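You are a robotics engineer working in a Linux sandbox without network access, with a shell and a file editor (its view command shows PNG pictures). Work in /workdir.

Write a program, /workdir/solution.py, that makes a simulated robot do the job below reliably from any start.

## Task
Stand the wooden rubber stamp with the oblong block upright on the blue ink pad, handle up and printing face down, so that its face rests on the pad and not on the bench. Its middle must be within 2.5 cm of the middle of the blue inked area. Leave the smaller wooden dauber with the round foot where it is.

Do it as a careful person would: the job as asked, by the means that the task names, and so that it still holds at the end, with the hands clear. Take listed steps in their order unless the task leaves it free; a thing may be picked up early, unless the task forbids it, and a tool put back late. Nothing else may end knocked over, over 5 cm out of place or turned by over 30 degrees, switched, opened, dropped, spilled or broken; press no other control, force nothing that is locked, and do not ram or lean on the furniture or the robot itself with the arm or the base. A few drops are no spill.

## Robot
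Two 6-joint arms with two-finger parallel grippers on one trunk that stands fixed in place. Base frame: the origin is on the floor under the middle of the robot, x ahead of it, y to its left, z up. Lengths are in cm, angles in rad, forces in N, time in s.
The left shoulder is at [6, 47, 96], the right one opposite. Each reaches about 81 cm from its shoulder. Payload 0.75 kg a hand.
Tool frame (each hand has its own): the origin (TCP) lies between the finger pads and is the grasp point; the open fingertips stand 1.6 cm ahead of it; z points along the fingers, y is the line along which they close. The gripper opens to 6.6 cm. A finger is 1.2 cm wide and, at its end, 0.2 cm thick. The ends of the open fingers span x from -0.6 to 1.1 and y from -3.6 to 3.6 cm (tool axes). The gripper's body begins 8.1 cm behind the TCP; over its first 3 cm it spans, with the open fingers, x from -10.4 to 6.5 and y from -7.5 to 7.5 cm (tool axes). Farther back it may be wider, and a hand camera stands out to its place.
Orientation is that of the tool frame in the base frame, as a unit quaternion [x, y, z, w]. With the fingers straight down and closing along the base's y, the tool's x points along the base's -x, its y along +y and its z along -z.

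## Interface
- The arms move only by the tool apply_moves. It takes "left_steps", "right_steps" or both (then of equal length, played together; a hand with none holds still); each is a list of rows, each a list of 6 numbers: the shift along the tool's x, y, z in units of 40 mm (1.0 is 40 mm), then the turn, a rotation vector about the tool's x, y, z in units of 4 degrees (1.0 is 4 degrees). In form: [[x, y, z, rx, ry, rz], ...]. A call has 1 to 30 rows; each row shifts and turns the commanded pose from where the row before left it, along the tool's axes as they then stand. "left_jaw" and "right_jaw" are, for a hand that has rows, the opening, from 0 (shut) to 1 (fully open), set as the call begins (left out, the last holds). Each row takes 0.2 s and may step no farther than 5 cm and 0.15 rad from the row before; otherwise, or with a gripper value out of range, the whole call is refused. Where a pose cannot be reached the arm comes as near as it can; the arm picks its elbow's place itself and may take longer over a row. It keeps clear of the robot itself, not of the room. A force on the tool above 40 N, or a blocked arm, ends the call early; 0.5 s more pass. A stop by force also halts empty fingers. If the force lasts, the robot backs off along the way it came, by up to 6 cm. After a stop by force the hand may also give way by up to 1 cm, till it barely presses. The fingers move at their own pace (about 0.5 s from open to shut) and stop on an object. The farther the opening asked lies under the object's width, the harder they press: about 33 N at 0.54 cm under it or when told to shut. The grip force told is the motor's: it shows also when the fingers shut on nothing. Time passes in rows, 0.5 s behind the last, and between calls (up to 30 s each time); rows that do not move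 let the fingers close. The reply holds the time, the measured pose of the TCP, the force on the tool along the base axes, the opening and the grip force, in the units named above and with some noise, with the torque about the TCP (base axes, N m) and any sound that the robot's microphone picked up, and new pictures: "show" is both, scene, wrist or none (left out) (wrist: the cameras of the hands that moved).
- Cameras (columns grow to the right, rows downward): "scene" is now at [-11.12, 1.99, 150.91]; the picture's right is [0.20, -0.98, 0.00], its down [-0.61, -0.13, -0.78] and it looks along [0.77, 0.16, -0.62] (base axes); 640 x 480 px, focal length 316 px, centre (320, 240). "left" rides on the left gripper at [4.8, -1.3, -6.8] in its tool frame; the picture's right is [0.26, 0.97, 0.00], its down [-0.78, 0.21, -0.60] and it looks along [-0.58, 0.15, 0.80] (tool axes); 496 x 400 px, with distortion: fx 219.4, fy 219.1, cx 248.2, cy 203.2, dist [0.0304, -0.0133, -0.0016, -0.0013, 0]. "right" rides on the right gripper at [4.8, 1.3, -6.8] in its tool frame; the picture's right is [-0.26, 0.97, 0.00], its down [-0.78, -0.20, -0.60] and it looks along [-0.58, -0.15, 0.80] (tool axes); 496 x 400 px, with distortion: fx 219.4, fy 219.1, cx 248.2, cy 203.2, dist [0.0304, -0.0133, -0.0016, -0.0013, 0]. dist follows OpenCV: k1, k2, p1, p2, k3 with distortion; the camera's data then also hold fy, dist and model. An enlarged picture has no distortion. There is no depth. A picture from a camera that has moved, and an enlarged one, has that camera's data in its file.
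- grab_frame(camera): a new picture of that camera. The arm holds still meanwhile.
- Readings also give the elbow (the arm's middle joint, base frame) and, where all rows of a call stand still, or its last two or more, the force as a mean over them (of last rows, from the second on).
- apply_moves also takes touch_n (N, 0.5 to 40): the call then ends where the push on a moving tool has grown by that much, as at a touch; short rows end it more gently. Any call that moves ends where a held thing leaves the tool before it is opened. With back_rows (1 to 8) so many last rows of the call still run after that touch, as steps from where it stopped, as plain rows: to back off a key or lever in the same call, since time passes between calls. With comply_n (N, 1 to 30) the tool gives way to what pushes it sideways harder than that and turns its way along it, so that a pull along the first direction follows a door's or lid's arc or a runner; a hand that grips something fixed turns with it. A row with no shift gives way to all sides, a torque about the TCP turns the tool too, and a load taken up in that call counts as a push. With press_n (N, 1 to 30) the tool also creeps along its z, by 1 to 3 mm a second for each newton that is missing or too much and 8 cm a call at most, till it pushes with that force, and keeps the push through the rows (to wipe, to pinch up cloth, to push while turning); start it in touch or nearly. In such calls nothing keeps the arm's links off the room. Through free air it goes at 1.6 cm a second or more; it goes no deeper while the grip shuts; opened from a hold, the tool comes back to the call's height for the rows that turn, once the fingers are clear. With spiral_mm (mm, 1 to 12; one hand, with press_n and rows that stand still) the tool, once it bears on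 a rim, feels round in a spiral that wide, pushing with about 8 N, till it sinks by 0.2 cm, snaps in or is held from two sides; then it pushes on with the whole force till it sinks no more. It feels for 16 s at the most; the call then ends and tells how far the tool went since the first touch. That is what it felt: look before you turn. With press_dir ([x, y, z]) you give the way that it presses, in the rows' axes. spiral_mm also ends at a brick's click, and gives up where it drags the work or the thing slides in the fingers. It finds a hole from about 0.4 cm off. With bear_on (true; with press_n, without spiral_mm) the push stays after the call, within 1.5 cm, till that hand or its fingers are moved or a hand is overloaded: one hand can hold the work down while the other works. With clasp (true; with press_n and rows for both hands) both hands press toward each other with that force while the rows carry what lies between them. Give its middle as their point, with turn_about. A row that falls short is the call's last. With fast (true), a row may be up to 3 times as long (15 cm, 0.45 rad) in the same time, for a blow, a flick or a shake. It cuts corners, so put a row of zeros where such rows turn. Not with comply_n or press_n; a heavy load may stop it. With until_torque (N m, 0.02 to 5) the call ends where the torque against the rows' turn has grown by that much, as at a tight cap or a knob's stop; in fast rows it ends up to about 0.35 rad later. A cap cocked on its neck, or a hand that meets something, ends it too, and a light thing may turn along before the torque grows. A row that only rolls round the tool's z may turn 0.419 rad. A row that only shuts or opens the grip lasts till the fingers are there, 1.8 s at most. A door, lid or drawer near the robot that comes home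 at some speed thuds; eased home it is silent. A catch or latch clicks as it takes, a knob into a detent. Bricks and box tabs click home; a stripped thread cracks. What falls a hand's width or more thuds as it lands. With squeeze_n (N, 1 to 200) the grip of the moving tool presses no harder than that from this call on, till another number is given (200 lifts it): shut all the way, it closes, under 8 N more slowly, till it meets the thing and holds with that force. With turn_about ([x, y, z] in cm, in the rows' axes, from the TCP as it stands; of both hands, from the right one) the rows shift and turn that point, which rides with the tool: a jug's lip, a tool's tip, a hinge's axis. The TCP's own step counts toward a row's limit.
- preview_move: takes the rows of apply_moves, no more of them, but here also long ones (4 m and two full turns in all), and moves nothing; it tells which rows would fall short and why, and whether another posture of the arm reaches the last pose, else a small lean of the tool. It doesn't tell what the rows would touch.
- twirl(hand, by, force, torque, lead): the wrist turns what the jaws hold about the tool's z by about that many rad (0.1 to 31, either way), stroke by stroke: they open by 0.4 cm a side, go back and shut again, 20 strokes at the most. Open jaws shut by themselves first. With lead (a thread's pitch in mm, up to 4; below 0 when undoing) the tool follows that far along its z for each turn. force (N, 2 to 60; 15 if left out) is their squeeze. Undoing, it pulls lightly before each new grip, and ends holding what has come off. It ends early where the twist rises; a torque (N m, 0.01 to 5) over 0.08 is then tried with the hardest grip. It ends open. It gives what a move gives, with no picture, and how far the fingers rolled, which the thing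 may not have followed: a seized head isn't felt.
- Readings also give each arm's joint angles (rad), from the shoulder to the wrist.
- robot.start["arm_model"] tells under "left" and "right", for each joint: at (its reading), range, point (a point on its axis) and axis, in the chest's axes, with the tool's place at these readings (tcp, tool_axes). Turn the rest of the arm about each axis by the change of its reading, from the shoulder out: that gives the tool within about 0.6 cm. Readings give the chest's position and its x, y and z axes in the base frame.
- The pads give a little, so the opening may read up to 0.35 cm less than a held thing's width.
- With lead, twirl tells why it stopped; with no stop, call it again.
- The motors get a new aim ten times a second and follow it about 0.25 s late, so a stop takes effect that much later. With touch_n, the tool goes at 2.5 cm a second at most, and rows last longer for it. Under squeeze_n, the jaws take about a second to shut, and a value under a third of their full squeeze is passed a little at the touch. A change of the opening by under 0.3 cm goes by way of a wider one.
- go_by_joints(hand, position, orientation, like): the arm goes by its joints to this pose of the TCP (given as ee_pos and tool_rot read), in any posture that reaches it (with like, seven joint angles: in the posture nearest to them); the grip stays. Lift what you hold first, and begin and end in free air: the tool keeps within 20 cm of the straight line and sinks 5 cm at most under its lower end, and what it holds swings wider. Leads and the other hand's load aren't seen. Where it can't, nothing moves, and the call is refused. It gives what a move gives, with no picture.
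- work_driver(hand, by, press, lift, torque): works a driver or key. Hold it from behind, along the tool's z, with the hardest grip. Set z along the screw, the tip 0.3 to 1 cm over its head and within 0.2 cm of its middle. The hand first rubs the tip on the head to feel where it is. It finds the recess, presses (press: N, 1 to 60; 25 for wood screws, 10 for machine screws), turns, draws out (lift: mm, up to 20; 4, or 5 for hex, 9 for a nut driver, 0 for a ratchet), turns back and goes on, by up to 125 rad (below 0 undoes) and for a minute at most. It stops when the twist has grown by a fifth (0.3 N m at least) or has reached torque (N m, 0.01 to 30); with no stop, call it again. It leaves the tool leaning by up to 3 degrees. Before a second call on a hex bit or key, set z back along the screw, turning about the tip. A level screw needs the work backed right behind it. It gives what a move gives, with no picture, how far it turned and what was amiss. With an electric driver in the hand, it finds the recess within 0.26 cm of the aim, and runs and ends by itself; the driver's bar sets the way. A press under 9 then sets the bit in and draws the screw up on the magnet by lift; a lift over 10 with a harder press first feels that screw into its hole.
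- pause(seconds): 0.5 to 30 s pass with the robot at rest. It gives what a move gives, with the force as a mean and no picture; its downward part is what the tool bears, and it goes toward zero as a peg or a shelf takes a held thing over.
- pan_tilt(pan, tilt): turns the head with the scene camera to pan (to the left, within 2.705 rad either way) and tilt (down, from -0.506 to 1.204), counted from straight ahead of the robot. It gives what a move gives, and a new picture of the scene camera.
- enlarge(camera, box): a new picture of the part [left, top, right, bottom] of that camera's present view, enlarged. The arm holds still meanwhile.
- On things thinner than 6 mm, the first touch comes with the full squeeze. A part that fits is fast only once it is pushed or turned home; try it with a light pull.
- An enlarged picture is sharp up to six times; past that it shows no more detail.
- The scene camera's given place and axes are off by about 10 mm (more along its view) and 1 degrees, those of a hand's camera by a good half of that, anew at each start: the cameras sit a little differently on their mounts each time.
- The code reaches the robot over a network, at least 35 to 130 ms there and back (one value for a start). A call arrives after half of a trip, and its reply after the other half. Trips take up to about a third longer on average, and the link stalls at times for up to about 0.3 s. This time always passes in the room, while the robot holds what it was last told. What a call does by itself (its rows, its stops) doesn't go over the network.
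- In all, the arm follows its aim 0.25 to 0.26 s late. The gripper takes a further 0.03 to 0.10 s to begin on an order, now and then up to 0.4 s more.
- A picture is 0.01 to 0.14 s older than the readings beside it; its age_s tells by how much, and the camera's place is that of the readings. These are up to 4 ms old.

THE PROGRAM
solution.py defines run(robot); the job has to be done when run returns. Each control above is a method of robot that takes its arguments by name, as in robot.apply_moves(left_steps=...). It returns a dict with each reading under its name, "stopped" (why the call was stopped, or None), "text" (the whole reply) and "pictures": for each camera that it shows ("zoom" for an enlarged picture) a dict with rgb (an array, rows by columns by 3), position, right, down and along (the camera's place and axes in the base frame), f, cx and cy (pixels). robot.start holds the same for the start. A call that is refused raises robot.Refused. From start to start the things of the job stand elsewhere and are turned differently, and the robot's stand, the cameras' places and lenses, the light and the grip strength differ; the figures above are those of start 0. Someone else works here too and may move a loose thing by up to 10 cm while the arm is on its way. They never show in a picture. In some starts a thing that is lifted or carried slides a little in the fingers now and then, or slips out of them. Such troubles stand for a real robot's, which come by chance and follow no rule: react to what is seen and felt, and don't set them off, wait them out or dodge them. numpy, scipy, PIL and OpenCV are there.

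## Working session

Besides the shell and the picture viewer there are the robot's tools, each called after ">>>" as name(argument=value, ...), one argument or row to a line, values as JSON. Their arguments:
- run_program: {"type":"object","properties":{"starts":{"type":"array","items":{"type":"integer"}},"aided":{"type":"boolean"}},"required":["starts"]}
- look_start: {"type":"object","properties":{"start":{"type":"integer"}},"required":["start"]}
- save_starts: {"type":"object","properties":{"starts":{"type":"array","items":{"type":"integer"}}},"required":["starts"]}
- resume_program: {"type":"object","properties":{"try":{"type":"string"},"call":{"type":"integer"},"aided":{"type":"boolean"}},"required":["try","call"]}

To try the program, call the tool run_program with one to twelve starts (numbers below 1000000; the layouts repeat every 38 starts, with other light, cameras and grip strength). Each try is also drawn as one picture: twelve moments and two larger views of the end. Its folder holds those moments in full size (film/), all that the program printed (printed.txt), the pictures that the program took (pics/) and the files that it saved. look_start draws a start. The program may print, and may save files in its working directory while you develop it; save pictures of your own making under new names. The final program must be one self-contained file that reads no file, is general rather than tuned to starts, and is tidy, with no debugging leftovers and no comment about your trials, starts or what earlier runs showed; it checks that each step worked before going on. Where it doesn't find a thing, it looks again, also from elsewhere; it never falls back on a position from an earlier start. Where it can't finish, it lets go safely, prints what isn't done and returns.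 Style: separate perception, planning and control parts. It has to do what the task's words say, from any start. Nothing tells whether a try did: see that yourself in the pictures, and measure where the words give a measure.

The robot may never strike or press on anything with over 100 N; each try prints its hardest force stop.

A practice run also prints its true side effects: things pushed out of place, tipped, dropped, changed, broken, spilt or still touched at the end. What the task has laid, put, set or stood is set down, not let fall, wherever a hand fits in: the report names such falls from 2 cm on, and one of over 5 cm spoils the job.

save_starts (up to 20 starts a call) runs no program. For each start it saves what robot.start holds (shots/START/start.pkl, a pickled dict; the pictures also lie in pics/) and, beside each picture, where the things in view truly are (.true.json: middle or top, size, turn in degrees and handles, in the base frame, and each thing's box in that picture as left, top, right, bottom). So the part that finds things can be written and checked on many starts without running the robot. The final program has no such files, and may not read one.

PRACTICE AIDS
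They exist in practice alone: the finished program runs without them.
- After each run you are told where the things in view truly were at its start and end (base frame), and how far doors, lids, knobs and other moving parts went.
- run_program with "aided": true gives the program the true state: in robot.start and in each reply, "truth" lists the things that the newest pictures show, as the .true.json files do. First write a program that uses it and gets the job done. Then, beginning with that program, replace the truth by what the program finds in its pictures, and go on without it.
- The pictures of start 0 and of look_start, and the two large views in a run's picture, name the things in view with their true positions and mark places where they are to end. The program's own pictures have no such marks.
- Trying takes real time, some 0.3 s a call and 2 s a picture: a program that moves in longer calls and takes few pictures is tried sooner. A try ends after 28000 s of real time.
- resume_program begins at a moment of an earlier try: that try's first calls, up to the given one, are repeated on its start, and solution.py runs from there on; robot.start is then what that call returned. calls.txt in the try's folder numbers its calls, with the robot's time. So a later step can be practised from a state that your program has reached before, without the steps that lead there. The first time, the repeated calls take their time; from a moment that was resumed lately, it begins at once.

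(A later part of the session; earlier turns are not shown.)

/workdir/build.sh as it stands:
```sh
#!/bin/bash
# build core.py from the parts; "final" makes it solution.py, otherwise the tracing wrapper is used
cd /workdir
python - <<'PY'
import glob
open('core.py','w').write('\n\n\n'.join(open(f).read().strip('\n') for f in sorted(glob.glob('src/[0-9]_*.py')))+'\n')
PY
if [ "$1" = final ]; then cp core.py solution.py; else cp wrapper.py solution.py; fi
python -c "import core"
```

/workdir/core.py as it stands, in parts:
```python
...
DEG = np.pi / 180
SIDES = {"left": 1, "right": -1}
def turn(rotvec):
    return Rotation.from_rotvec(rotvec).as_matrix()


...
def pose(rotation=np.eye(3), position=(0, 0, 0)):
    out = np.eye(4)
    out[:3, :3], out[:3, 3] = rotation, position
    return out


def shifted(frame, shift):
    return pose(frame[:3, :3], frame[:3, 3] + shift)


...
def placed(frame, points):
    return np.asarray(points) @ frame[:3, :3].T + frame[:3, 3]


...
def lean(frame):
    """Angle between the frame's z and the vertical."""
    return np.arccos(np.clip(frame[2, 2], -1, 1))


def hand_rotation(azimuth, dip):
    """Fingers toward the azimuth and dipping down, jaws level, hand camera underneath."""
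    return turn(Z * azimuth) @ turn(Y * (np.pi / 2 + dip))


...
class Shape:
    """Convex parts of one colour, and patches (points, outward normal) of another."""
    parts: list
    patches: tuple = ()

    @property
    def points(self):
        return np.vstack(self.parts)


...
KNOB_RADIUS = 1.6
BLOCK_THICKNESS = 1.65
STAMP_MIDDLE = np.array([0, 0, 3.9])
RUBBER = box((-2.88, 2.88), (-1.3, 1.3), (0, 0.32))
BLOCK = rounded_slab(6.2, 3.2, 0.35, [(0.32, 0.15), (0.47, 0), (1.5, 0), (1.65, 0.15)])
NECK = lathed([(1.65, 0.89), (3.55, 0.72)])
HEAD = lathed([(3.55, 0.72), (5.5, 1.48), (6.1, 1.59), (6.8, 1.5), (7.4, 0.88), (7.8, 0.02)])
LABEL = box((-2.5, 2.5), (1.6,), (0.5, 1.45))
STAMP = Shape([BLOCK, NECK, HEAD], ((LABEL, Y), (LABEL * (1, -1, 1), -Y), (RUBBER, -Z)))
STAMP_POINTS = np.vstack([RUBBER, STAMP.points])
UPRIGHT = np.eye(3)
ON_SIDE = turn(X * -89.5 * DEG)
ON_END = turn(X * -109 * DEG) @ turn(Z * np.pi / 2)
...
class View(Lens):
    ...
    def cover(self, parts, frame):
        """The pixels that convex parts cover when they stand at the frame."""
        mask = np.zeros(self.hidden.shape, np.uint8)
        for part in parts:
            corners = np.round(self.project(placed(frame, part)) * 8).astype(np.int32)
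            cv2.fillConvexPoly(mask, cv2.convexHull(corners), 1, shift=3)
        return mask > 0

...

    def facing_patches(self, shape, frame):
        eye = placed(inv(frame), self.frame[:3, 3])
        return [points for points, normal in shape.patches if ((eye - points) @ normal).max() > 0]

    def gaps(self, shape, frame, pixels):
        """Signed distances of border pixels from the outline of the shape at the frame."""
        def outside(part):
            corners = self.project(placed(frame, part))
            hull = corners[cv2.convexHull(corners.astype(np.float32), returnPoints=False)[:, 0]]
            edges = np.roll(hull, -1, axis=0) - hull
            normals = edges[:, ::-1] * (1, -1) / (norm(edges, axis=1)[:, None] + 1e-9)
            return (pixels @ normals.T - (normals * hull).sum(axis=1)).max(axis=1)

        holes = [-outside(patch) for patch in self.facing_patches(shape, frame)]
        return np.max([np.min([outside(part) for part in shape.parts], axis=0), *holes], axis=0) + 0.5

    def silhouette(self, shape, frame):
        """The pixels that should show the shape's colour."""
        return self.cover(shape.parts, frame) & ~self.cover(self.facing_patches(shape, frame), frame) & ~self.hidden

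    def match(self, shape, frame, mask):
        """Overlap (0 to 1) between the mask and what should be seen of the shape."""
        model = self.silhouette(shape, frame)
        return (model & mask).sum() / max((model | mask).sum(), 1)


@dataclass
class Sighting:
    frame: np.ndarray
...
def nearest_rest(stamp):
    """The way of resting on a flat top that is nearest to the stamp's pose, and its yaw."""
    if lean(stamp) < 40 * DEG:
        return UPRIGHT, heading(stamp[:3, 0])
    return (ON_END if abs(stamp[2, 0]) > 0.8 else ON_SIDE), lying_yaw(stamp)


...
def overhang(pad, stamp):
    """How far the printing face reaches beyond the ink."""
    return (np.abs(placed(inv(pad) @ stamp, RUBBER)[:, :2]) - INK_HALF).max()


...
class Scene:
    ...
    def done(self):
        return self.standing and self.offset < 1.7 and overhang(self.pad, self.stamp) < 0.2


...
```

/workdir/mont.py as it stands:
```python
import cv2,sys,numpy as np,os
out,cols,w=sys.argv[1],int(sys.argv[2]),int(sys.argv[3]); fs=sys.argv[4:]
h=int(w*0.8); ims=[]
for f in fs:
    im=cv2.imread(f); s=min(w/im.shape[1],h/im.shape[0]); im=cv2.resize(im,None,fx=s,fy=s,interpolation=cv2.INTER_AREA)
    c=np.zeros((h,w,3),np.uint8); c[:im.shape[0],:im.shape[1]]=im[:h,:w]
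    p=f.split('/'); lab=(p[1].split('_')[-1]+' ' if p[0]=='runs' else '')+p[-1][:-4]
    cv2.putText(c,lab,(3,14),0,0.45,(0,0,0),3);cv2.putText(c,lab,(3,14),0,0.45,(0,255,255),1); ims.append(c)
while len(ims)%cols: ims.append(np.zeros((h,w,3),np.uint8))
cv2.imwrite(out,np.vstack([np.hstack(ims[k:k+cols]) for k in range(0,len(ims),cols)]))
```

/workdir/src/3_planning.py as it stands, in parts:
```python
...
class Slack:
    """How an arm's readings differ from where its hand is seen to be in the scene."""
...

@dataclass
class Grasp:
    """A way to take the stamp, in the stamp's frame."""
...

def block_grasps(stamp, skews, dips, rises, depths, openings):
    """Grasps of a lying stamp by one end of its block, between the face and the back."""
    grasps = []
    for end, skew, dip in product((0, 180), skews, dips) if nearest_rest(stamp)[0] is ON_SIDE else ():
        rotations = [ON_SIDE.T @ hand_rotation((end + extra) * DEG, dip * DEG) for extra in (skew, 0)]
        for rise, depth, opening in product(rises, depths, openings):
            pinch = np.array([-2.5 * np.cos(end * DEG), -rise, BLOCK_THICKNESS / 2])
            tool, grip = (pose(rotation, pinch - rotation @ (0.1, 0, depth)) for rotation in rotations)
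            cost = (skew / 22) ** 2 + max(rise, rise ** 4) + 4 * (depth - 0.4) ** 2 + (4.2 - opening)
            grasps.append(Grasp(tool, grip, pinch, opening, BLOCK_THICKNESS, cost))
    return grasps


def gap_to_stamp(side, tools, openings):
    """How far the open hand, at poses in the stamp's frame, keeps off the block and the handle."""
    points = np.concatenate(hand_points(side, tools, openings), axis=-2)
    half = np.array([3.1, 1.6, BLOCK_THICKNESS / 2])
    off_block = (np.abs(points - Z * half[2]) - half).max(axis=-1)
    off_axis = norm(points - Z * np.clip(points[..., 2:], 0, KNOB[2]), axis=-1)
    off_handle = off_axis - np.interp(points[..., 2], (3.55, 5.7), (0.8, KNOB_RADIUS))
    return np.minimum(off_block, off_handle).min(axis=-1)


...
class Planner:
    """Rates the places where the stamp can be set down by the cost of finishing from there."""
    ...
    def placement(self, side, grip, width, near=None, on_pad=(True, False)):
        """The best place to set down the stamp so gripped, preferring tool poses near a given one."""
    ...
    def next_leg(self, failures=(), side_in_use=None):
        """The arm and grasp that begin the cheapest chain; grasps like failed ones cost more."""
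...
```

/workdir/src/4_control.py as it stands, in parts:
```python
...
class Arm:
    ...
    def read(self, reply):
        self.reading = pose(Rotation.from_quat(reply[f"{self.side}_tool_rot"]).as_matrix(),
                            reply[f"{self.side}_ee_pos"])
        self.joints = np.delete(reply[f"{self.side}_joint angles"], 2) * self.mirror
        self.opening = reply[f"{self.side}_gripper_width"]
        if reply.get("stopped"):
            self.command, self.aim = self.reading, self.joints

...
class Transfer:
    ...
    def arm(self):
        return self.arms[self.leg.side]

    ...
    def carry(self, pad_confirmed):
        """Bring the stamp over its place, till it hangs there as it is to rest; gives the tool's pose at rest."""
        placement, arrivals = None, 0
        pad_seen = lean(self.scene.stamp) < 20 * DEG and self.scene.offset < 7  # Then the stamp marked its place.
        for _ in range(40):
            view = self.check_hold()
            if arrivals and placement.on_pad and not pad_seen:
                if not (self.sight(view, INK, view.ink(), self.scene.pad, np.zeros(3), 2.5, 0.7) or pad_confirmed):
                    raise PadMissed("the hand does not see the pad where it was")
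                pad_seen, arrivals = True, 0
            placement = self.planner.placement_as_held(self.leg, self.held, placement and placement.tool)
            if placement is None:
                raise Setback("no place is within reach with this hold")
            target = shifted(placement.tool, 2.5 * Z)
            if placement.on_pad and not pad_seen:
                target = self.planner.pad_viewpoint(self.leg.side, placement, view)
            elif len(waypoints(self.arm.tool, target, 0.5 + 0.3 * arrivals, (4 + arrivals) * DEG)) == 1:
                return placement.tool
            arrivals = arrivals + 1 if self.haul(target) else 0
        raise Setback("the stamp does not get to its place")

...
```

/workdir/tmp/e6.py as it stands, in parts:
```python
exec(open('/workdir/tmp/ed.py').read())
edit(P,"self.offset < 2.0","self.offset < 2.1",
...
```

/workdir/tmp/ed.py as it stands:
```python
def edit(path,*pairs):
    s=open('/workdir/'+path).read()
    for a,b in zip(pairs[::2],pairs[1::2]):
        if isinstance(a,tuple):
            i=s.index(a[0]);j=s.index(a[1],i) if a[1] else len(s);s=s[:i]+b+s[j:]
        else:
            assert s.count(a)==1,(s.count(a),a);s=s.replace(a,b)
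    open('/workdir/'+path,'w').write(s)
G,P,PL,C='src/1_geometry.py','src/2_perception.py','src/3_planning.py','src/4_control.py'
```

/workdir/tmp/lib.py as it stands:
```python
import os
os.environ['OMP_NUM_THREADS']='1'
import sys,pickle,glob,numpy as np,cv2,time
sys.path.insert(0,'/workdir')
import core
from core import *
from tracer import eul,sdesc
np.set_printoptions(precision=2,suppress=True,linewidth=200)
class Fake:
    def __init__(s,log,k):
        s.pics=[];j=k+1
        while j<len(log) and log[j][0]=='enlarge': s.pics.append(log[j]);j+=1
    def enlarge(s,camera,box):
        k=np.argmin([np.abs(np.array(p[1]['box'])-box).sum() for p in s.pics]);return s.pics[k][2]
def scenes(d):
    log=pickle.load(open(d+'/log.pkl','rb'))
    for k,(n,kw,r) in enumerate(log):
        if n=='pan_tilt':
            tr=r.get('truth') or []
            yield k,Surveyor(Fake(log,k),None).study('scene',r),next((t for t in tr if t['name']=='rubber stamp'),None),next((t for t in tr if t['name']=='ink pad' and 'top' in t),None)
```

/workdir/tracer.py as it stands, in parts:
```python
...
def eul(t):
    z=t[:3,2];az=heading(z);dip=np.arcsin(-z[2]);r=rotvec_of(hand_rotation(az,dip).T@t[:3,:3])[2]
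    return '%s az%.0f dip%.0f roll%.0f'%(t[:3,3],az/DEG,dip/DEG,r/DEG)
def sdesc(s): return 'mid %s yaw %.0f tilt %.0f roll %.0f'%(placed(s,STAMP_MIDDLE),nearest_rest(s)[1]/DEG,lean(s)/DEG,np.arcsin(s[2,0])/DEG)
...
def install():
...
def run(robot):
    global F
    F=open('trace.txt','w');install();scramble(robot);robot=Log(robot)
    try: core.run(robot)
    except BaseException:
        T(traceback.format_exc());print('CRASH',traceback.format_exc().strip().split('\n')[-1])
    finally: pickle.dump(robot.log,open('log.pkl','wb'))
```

```bash
cd /workdir && cp -r src tmp/src_v22 && python - <<'EOF'
exec(open('/workdir/tmp/ed.py').read())
edit(G,'''    """Convex parts of one colour, and patches (points, outward normal) of another."""
    parts: list
    patches: tuple = ()
''','''    """Convex parts of one colour, with patches (points, outward normal) of another; labels may be missing."""
    parts: list
    patches: tuple = ()
    labels: tuple = ()
''',
'STAMP = Shape([BLOCK, NECK, HEAD], ((LABEL, Y), (LABEL * (1, -1, 1), -Y), (RUBBER, -Z)))',
'STAMP = Shape([BLOCK, NECK, HEAD], patches=((RUBBER, -Z),), labels=((LABEL, Y), (LABEL * (1, -1, 1), -Y)))',
'BLOCK_THICKNESS = 1.65\n','BLOCK_HALF = np.array([3.1, 1.6, 0.825])\n')
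edit(P,
'''    def facing_patches(self, shape, frame):
        eye = placed(inv(frame), self.frame[:3, 3])
        return [points for points, normal in shape.patches if ((eye - points) @ normal).max() > 0]
''','''    def facing(self, patches, frame):
        eye = placed(inv(frame), self.frame[:3, 3])
        return [points for points, normal in patches if ((eye - points) @ normal).max() > 0]
''',
'for patch in self.facing_patches(shape, frame)]','for patch in self.facing(shape.patches + shape.labels, frame)]',
('    def silhouette(self','@dataclass\nclass Sighting'),
'''    def silhouette(self, shape, frame):
        """The pixels that should show the shape's colour or a label."""
        return self.cover(shape.parts, frame) & ~self.cover(self.facing(shape.patches, frame), frame) & ~self.hidden

    def match(self, shape, frame, mask):
        """Overlap (0 to 1) between the mask and what should be seen of the shape."""
        plain = self.silhouette(shape, frame)
        labelled = plain & ~self.cover(self.facing(shape.labels, frame), frame)
        return max((model & mask).sum() / max((model | mask).sum(), 1) for model in (plain, labelled))


''')
edit(PL,
('def block_grasps','def gap_to_stamp'),
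'''def block_grasps(stamp, skews, dips, rises, depths, openings):
    """Grasps of a lying stamp by an upper corner of its block, between the face and the back."""
    grasps, rest = [], nearest_rest(stamp)[0]
    spin = turn(Z * -np.pi / 2 * (rest is ON_END))
    along, up, through = np.abs(spin @ BLOCK_HALF)
    for end, skew, dip in product((0, 180), skews, dips) if rest is not UPRIGHT else ():
        rotations = [spin @ ON_SIDE.T @ hand_rotation((end + extra) * DEG, dip * DEG) for extra in (skew, 0)]
        for rise, depth, opening in product(rises, depths, openings):
            pinch = spin @ ((0.6 - along) * np.cos(end * DEG), 1.6 - up - rise, through)
            tool, grip = (pose(rotation, pinch - rotation @ (0.1, 0, depth)) for rotation in rotations)
            cost = (skew / 22) ** 2 + max(rise, rise ** 4) + 4 * (depth - 0.4) ** 2 + (4.2 - opening)
            grasps.append(Grasp(tool, grip, pinch, opening, 2 * through, cost))
    return grasps


''',
'''    half = np.array([3.1, 1.6, BLOCK_THICKNESS / 2])
    off_block = (np.abs(points - Z * half[2]) - half).max(axis=-1)
''','''    off_block = (np.abs(points - Z * BLOCK_HALF) - BLOCK_HALF).max(axis=-1)
''')
edit(P,'overhang(self.pad, self.stamp) < 0.2','overhang(self.pad, self.stamp) < 0.4')
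edit(C,
'''        pad_seen = lean(self.scene.stamp) < 20 * DEG and self.scene.offset < 7  # Then the stamp marked its place.
''','''        pad_seen = lean(self.scene.stamp) < 20 * DEG and self.scene.offset < 7  # Then the stamp marked its place.
        near = self.arm.tool if pad_seen else None
''',
'self.held, placement and placement.tool)','self.held, near)',
'''            target = shifted(placement.tool, 2.5 * Z)
''','''            near, target = placement.tool, shifted(placement.tool, 2.5 * Z)
''')
EOF
grep -n 'BLOCK_THICKNESS\|facing_patches' src/*.py tracer.py; ./build.sh && cat > tmp/t145.py <<'EOF'
exec(open('/workdir/tmp/lib.py').read())
for i,(k,sc,ts,tp) in enumerate(scenes('runs/022_start145')):
    if i>4: break
    print(k,sc and sdesc(sc.stamp),ts and (ts['centre'],ts['yaw'],ts['tilt']))
    if sc is None: continue
    sl={s:Slack() for s in SIDES}
    for s in sl.values(): s.shift=np.array(tp['top'])-sc.pad[:3,3]+(0.6,-0.5,-0.5);s.doubt=0.3
    pl=Planner(sc,sl);l=pl.next_leg()
    if l is None: print('none');continue
    g=l.grasp;p=pl.placement(l.side,g.grip,g.width)
    print('  ',l.side,g.width,'cost %.1f'%l.cost,g.pinch,eul(sc.stamp@g.tool),'->',p.on_pad,eul(p.tool))
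EOF
python tmp/t145.py
```

```text
13 mid [62.07 -4.47 85.1 ] yaw -0 tilt 90 roll 0 ([62.0, -3.7, 86.6], 0.0, 89)
   left 3.2 cost 6.3 [0.  0.  6.2] [62.01 -2.07 85.46] az-55 dip35 roll-0 -> True [68.41 13.3  91.19] az-4 dip43 roll129
51 mid [68.73 12.8  88.79] yaw 27 tilt 0 roll 0 ([68.2, 13.3, 90.4], 27.0, 2)
   left 3.2 cost 1.8 [0.  0.  6.2] [68.57 12.83 91.41] az-9 dip29 roll-0 -> True [68.58 13.53 91.42] az-45 dip29 roll-0
78 mid [78.84 23.31 85.78] yaw -39 tilt 109 roll -71 ([78.6, 24.0, 87.2], -124.0, 108)
   left 1.65 cost 6.1 [-1.7   1.    0.82] [76.01 22.63 88.89] az-39 dip28 roll-22 -> False [65.57 27.22 88.85] az21 dip24 roll-22
90 mid [78.84 23.31 85.78] yaw -39 tilt 109 roll -71 ([78.6, 24.0, 87.2], -124.0, 108)
   left 1.65 cost 6.1 [-1.7   1.    0.82] [76.02 22.63 88.89] az-39 dip28 roll-22 -> False [65.57 27.22 88.85] az21 dip24 roll-22
116 mid [81.22 21.93 85.75] yaw -49 tilt 109 roll -71 ([80.8, 22.5, 87.2], -134.0, 108)
none
```

```bash
cd /workdir && python - <<'EOF'
exec(open('/workdir/tmp/ed.py').read())
edit('tracer.py',"    F=open('trace.txt','w');install();","""    for c in SIDES:
        if c not in robot.start.setdefault('pictures',{}): robot.start['pictures'][c]=robot.grab_frame(camera=c)['pictures'][c]
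    F=open('trace.txt','w');install();""")
EOF
sed -n 72,82p runs/022_start145/calls.txt | cut -c1-150
```

```text
72 111.4 s apply_moves
73 112.2 s go_by_joints
74 114.0 s apply_moves
75 115.5 s apply_moves
76 117.5 s apply_moves
77 122.5 s apply_moves
78 123.5 s pan_tilt
79 123.6 s enlarge
80 123.7 s enlarge
81 123.8 s enlarge
82 124.0 s enlarge
```

>>> resume_program(
  try="022_start145",
  call=78,
  aided=true,
)

```text
start 145: the program ran to its end; ended at 407 s after 187 calls; force stops 0; side effects: none; picture: runs/023_start145/film.png
truly, at the start (base frame, cm): rubber stamp middle [62.0, -3.7, 86.6], turned 0.0 degrees; ink pad top [68.7, 14.1, 86.4], turned 156.0 degrees
truly, at the end (base frame, cm): rubber stamp middle [68.3, 13.8, 90.3], turned -37.0 degrees; ink pad top [68.7, 14.1, 86.4], turned 156.0 degrees; surface plate middle [63.0, -23.8, 86.5], turned -90.0 degrees
truly, parts that move: pulse button slides from 0 (shut) to 4 (open) mm: -0 at the start, -0 to -0 on the way, -0 at the end; press ram slides from 0 (shut) to 45 (open) mm: -0 at the start, -0 to -0 on the way, -0 at the end; demagnetizer switch turns from 0 (shut) to 60 (open) degrees: 0 at the start, 0 to 0 on the way, 0 at the end
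Starting over: the stamp is not where it was.
Starting over: the stamp is not where it was.
Starting over: the stamp is not where it was.
Done: the stamp stands on the pad, 0.2 cm from the middle of the ink.
```

```bash
cd /workdir && grep -vE '^      #|err ' runs/023_start145/trace.txt | cut -c1-200 | head -170
```

```text
      TRUE stamp [78.6, 24.0, 87.2] -124.0 108 83.1
      TRUE pad [68.7, 14.1, 86.4] 156.0
  mount [-1.24  0.62  1.2 ]
  mount [ 0.11  0.12 -0.39]
  pad match 0.803 [68.76 13.43 84.84] yaw 156
  STAMP match 0.731 mid [78.81 23.3  85.8 ] yaw -39 tilt 109 roll -71
  planner 2376 relays [1.6s]
  LEG left block cost 5.8 (grasp 1.1) open 4.2 [76.39 22.42 89.06] az-35 dip29 roll-22 -> relay [68.93 27.49 89.04] az21 dip24 roll-22 [0.8s]
  -- hover
    track#19 stamp match 0.752 at [-0.39  5.98 12.59] jump [-1.85  1.46 -1.29] twist [-5.65  2.43 -4.46]
    slack [1.17 0.82 2.48] [0.79 3.65 4.8 ]
  LEG left block cost 6.5 (grasp 1.4) open 4.2 [75.98 22.62 88.91] az-39 dip28 roll-22 -> relay [65.57 27.22 88.87] az21 dip24 roll-22 [0.8s]
  -- approach
    track#22 stamp match 0.806 at [2.49 6.07 7.22] jump [ 0.48  0.15 -0.02] twist [-2.61 -1.64 -1.11]
    slack [0.98 0.68 1.99] [0.86 3.28 6.4 ]
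    track#24 stamp match 0.809 at [1.77 5.46 4.29] jump [ 0.17  0.18 -0.35] twist [ 0.04  1.5  -0.72]
    slack [0.83 1.02 2.06] [0.87 3.65 6.36]
    track#26 stamp match 0.819 at [0.77 5.29 3.32] jump [ 0.12  0.14 -0.03] twist [-1.48 -1.06 -1.25]
    slack [0.91 1.05 1.94] [0.87 3.65 6.36]
  -- take
      TRUE stamp [78.5, 24.3, 87.3] -113.0 107 83.2
      TRUE stamp [78.5, 23.9, 88.2] -111.0 107 84.1
      TRUE stamp [78.7, 23.8, 90.2] -107.0 107 86.0
  -- carry
    held#30 match 0.871 pinch [0.33 0.2  1.01] twist [-2.23 -9.07 -0.56]
    placement relay cost 4.0 [68.69 27.25 89.27] az14 dip32 roll-24; stamp mid [69.  30.  85.8] yaw 30 tilt 109 roll -71
      TRUE stamp [69.5, 30.0, 90.3] -71.0 106 86.1
      TRUE stamp [69.5, 30.0, 90.2] -71.0 106 86.1
    held#33 match 0.881 pinch [0.7  0.16 1.22] twist [-0.02 -0.01 -0.12]
    placement relay cost 4.0 [68.64 27.43 89.66] az14 dip32 roll-24; stamp mid [69.  30.  85.8] yaw 30 tilt 109 roll -71
  -- set_down
      TRUE stamp [69.4, 30.2, 90.1] -66.0 106 85.9
      TRUE stamp [69.7, 30.5, 89.7] -65.0 106 85.6
      TRUE stamp [69.7, 30.5, 89.4] -65.0 106 85.3
      TRUE stamp [69.7, 30.6, 88.9] -66.0 106 84.8
      TRUE stamp [69.7, 30.6, 88.7] -66.0 106 84.6
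      TRUE stamp [69.7, 30.6, 88.6] -66.0 106 84.5
      TRUE stamp [69.6, 30.6, 88.1] -68.0 105 84.0
      TRUE stamp [69.6, 30.7, 87.8] -68.0 105 83.7
      TRUE stamp [69.5, 30.7, 87.5] -69.0 105 83.4
      TRUE stamp [69.5, 30.7, 87.5] -68.0 105 83.4
      TRUE stamp [69.5, 30.7, 87.5] -69.0 105 83.4
      TRUE stamp [69.6, 30.7, 87.5] -68.0 105 83.4
      TRUE stamp [69.6, 30.7, 87.5] -69.0 105 83.5
    touched at -0.93
  -- let_go
      TRUE stamp [69.5, 30.9, 87.2] -59.0 108 83.1
  pad match 0.983 [68.68 13.42 84.9 ] yaw 156
  STAMP match 0.854 mid [69.9  30.44 85.8 ] yaw 30 tilt 107 roll 12
  planner 2466 relays [1.0s]
  LEG left knob cost 2.2 (grasp 0.2) open 5.2 [68.71 32.56 85.59] az-70 dip42 roll0 -> PAD [68.47 13.91 91.18] az-63 dip30 roll-169 [0.9s]
  -- hover
    track#59 stamp match 0.663 at [-0.6  -0.72 11.05] jump [-0.96 -1.34  0.41] twist [  0.21 -26.4  -10.14]
PRINT Starting over: the stamp is not where it was.
  -- break_off
  -- let_go
  pad match 0.982 [68.74 13.43 84.86] yaw 156
  STAMP match 0.856 mid [69.97 30.47 85.74] yaw 30 tilt 107 roll 11
  planner 2466 relays [1.1s]
  LEG left knob cost 3.5 (grasp 0.2) open 5.2 [68.7  32.55 85.53] az-50 dip42 roll-0 -> PAD [68.23 13.58 91.13] az-21 dip30 roll169 [1.1s]
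  -- hover
    track#71 stamp match 0.641 at [ 0.82 -1.29 11.6 ] jump [-0.71 -1.26  0.08] twist [  4.   -23.99  -1.5 ]
PRINT Starting over: the stamp is not where it was.
  -- break_off
  -- let_go
  pad match 0.982 [68.76 13.43 84.84] yaw 156
  STAMP match 0.858 mid [69.95 30.46 85.75] yaw 30 tilt 108 roll 12
  planner 2466 relays [1.1s]
  LEG left knob cost 4.9 (grasp 0.5) open 5.2 [68.68 32.73 85.77] az-65 dip46 roll0 -> PAD [68.46 14.18 91.22] az-67 dip26 roll-175 [1.1s]
  -- hover
    track#83 stamp match 0.670 at [ 0.38 -1.54 11.64] jump [-0.94 -1.33  0.14] twist [  1.12 -28.82  -3.88]
PRINT Starting over: the stamp is not where it was.
  -- break_off
  -- let_go
  pad match 0.983 [68.73 13.43 84.86] yaw 156
  STAMP match 0.854 mid [69.88 30.43 85.81] yaw 29 tilt 109 roll 12
  planner 2466 relays [0.9s]
  LEG left knob cost 6.1 (grasp 0.2) open 5.2 [68.68 32.53 85.55] az-51 dip42 roll-0 -> PAD [68.22 13.58 91.13] az-20 dip29 roll169 [0.9s]
  -- hover
    track#95 stamp match 0.631 at [ 0.67 -1.06 11.11] jump [-0.71 -1.21 -0.1 ] twist [  4.94 -24.92  -3.49]
    slack [-0.29  1.63  1.16] [-8.12 -2.84  2.66]
  LEG left knob cost 5.2 (grasp 0.4) open 5.2 [68.77 32.57 85.55] az-76 dip42 roll-0 -> PAD [68.6  13.95 91.12] az-69 dip28 roll-164 [1.2s]
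  -- approach
    track#98 stamp match 0.669 at [ 0.8  -0.01  4.93] jump [-0.81  0.    0.06] twist [-1.73 -8.19 -3.14]
    slack [-0.12  1.07  1.73] [-8.24 -2.18  2.88]
    track#100 stamp match 0.691 at [ 1.5  -0.02  4.74] jump [-0.04 -0.03 -0.05] twist [-2.37 -8.1  -3.71]
    slack [-0.14  1.06  1.8 ] [-8.19 -1.69  3.34]
    track#102 stamp match 0.691 at [ 1.05 -0.19  2.23] jump [-0.21  0.05 -0.12] twist [ 0.32 -7.41  0.56]
    slack [-0.07  1.03  2.03] [-8.37 -1.88  2.73]
    track#104 stamp match 0.699 at [-0.19  0.08  0.59] jump [-0.23  0.    0.16] twist [-2.6  -8.68 -1.03]
    slack [-0.    0.77  2.1 ] [-8.37 -1.88  2.73]
    track#106 stamp match 0.713 at [0.04 0.01 0.23] jump [-0.02 -0.04 -0.05] twist [-3.1  -8.75 -1.97]
    slack [-0.05  0.79  2.14] [-8.37 -1.88  2.73]
  -- take
      TRUE stamp [69.5, 30.8, 87.3] -59.0 108 83.1
      TRUE stamp [69.6, 30.7, 88.4] -56.0 109 84.2
      TRUE stamp [69.8, 30.6, 89.8] -54.0 109 85.5
      TRUE stamp [69.8, 30.6, 89.8] -53.0 110 85.6
  -- carry
      TRUE stamp [69.8, 30.5, 89.8] -53.0 110 85.6
    held#111 match 0.937 pinch [-0.03 -0.14  0.3 ] twist [ -0.37 -15.95 -20.53]
    placement relay cost 11.8 [63.68 30.22 85.35] az-54 dip68 roll-22; stamp mid [66.   30.   85.09] yaw 90 tilt 90 roll -0
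      TRUE stamp [67.0, 29.5, 90.3] -163.0 85 86.8
    held#113 match 0.934 pinch [ 0.02 -0.16  0.22] twist [ 0.05 -0.05  0.28]
    placement relay cost 12.9 [63.76 30.19 85.3 ] az-54 dip68 roll-22; stamp mid [66.   30.   85.09] yaw 90 tilt 90 roll 0
      TRUE stamp [65.2, 30.1, 88.8] -174.0 80 84.9
    held#115 match 0.880 pinch [ 0.16 -0.15 -0.13] twist [ 0.01 -0.15  0.18]
    placement relay cost 16.3 [66.77 30.78 85.24] az-54 dip54 roll-29; stamp mid [68.8  31.02 85.49] yaw -263 tilt 94 roll -14
      TRUE stamp [68.4, 30.5, 89.3] -120.0 86 85.7
      TRUE stamp [68.4, 30.5, 89.3] -120.0 87 85.7
    held#117 match 0.920 pinch [-0.01 -0.23  0.12] twist [ 0.06 -0.07  0.33]
    placement relay cost 15.5 [66.77 30.78 85.31] az-54 dip54 roll-29; stamp mid [68.99 30.78 85.48] yaw -264 tilt 95 roll -14
  -- set_down
      TRUE stamp [68.5, 30.5, 88.8] -120.0 86 85.1
      TRUE stamp [68.6, 30.4, 88.5] -115.0 87 85.0
      TRUE stamp [68.5, 30.4, 88.4] -107.0 89 85.0
      TRUE stamp [68.5, 30.5, 88.3] -102.0 91 84.9
      TRUE stamp [68.4, 30.5, 88.2] -88.0 94 84.5
      TRUE stamp [68.4, 30.5, 88.1] -78.0 97 84.3
      TRUE stamp [68.4, 30.5, 88.0] -70.0 99 84.0
      TRUE stamp [68.3, 30.5, 87.8] -59.0 104 83.5
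      TRUE stamp [68.3, 30.5, 87.8] -60.0 104 83.5
      TRUE stamp [68.3, 30.6, 87.8] -60.0 104 83.5
    touched at 0.35
  -- let_go
      TRUE stamp [67.9, 29.8, 87.2] -12.0 108 83.1
  pad match 0.983 [68.72 13.43 84.87] yaw 156
  STAMP match 0.890 mid [68.22 29.28 85.85] yaw 75 tilt 109 roll -71
  planner 2472 relays [1.1s]
  LEG left knob cost 0.6 (grasp 0.6) open 5.2 [65.92 29.98 85.58] az-35 dip42 roll0 -> PAD [68.2  13.57 91.13] az-8 dip26 roll-159 [0.7s]
  -- hover
    track#138 stamp match 0.854 at [ 1.73  1.79 11.73] jump [1.2  1.36 0.65] twist [-4.82  3.3   1.99]
    slack [0.36 1.13 1.08] [-3.78 -1.65  4.55]
  LEG left knob cost 0.6 (grasp 0.6) open 5.2 [65.88 29.82 85.58] az5 dip42 roll-0 -> PAD [68.33 13.79 91.13] az-51 dip26 roll159 [0.8s]
    track#141 stamp match 0.925 at [ 1.83  0.07 11.4 ] jump [ 0.72 -0.18  0.22] twist [-1.54  0.64  1.78]
    slack [0.16 0.63 0.47] [-1.98 -0.91  4.52]
  LEG left knob cost 0.6 (grasp 0.4) open 5.2 [65.88 29.84 85.58] az-0 dip42 roll-0 -> PAD [68.34 13.81 91.13] az-52 dip27 roll164 [0.7s]
  -- approach
    track#144 stamp match 0.935 at [1.38 0.53 4.17] jump [-0.31  0.3  -0.66] twist [-1.6   2.92  0.35]
    slack [-0.03  0.87  1.19] [-1.38  0.58  4.97]
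    track#146 stamp match 0.929 at [ 0.49 -0.42  4.27] jump [-0.04 -0.1   0.01] twist [-0.63  1.25 -0.48]
    slack [0.04 0.75 1.23] [-1.37  1.21  5.37]
    track#148 stamp match 0.933 at [ 1.1  -0.1   4.43] jump [ 0.02 -0.01 -0.01] twist [-0.15  0.29 -0.15]
    slack [0.03 0.74 1.23] [-1.38  1.36  5.47]
    track#150 stamp match 0.938 at [0.88 0.22 2.09] jump [-0.    0.19 -0.04] twist [-0.53 -0.58  0.83]
    slack [-0.01  0.93  1.26] [-1.16  1.23  5.43]
    track#152 stamp match 0.940 at [0.26 0.05 0.15] jump [ 0.04  0.1  -0.17] twist [-0.02 -0.64 -0.65]
    slack [-0.16  1.03  1.35] [-1.16  1.23  5.43]
    track#154 stamp match 0.947 at [0.49 0.18 0.39] jump [-0.03 -0.01  0.03] twist [ 0.18 -0.55 -0.35]
    slack [-0.12  1.02  1.35] [-1.16  1.23  5.43]
  -- take
      TRUE stamp [67.9, 29.7, 87.3] -11.0 108 83.1
      TRUE stamp [68.1, 29.5, 90.2] -13.0 111 85.9
  -- carry
      TRUE stamp [68.1, 29.5, 90.3] -13.0 111 85.9
    held#157 match 0.967 pinch [0.47 0.06 0.43] twist [ 0.1  -0.11  0.04]
    placement PAD cost 0.0 [68.29 13.85 90.86] az-52 dip27 roll164; stamp mid [68.72 13.43 88.77] yaw -39 tilt 0 roll -0
      TRUE stamp [70.6, 27.8, 91.5] -50.0 96 87.8
    held#159 match 0.942 pinch [ 0.53 -0.03  0.29] twist [ 0.12 -0.07  0.26]
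    placement PAD cost 0.1 [68.28 13.7  90.76] az-52 dip27 roll164; stamp mid [68.72 13.43 88.77] yaw -39 tilt 0 roll -0
      TRUE stamp [73.6, 16.8, 94.2] -34.0 2 90.2
    held#161 match 0.978 pinch [0.58 0.01 0.27] twist [0.18 0.03 0.46]
    track#161 pad match 0.986 at [-9.89  2.53  3.82] jump [ 0.74 -0.46 -0.55] twist [-3.95  0.99  0.79]
    slack [0.3  1.67 2.07] [-2.7   0.73  3.02]
    placement PAD cost 0.1 [68.29 13.72 90.7 ] az-52 dip27 roll163; stamp mid [68.72 13.43 88.77] yaw -39 tilt 0 roll -0
      TRUE stamp [68.8, 14.4, 93.5] -37.0 2 89.5
      TRUE stamp [68.8, 14.4, 93.4] -37.0 2 89.4
    held#163 match 0.980 pinch [0.59 0.04 0.26] twist [-0.02  0.2   0.07]
    placement PAD cost 0.1 [68.3  13.73 90.68] az-52 dip27 roll163; stamp mid [68.72 13.43 88.77] yaw -39 tilt 0 roll 0
  -- set_down
```

```bash
cd /workdir && ls runs/023_start145/ov_* | tr '\n' ' '; python mont.py tmp/m.jpg 3 520 runs/023_start145/ov_017.jpg runs/023_start145/ov_019.jpg runs/023_start145/ov_026.jpg runs/023_start145/ov_057.jpg runs/023_start145/ov_059.jpg runs/023_start145/ov_136.jpg
```

```text
runs/023_start145/ov_017.jpg runs/023_start145/ov_019.jpg runs/023_start145/ov_022.jpg runs/023_start145/ov_024.jpg runs/023_start145/ov_026.jpg runs/023_start145/ov_030.jpg runs/023_start145/ov_033.jpg runs/023_start145/ov_057.jpg runs/023_start145/ov_059.jpg runs/023_start145/ov_069.jpg runs/023_start145/ov_071.jpg runs/023_start145/ov_081.jpg runs/023_start145/ov_083.jpg runs/023_start145/ov_093.jpg runs/023_start145/ov_095.jpg runs/023_start145/ov_098.jpg runs/023_start145/ov_100.jpg runs/023_start145/ov_102.jpg runs/023_start145/ov_104.jpg runs/023_start145/ov_106.jpg runs/023_start145/ov_111.jpg runs/023_start145/ov_113.jpg runs/023_start145/ov_115.jpg runs/023_start145/ov_117.jpg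 runs/023_start145/ov_136.jpg runs/023_start145/ov_138.jpg runs/023_start145/ov_141.jpg runs/023_start145/ov_144.jpg runs/023_start145/ov_146.jpg runs/023_start145/ov_148.jpg runs/023_start145/ov_150.jpg runs/023_start145/ov_152.jpg runs/023_start145/ov_154.jpg runs/023_start145/ov_157.jpg runs/023_start145/ov_159.jpg runs/023_start145/ov_161.jpg runs/023_start145/ov_161p.jpg runs/023_start145/ov_163.jpg runs/023_start145/ov_185.jpg 
```

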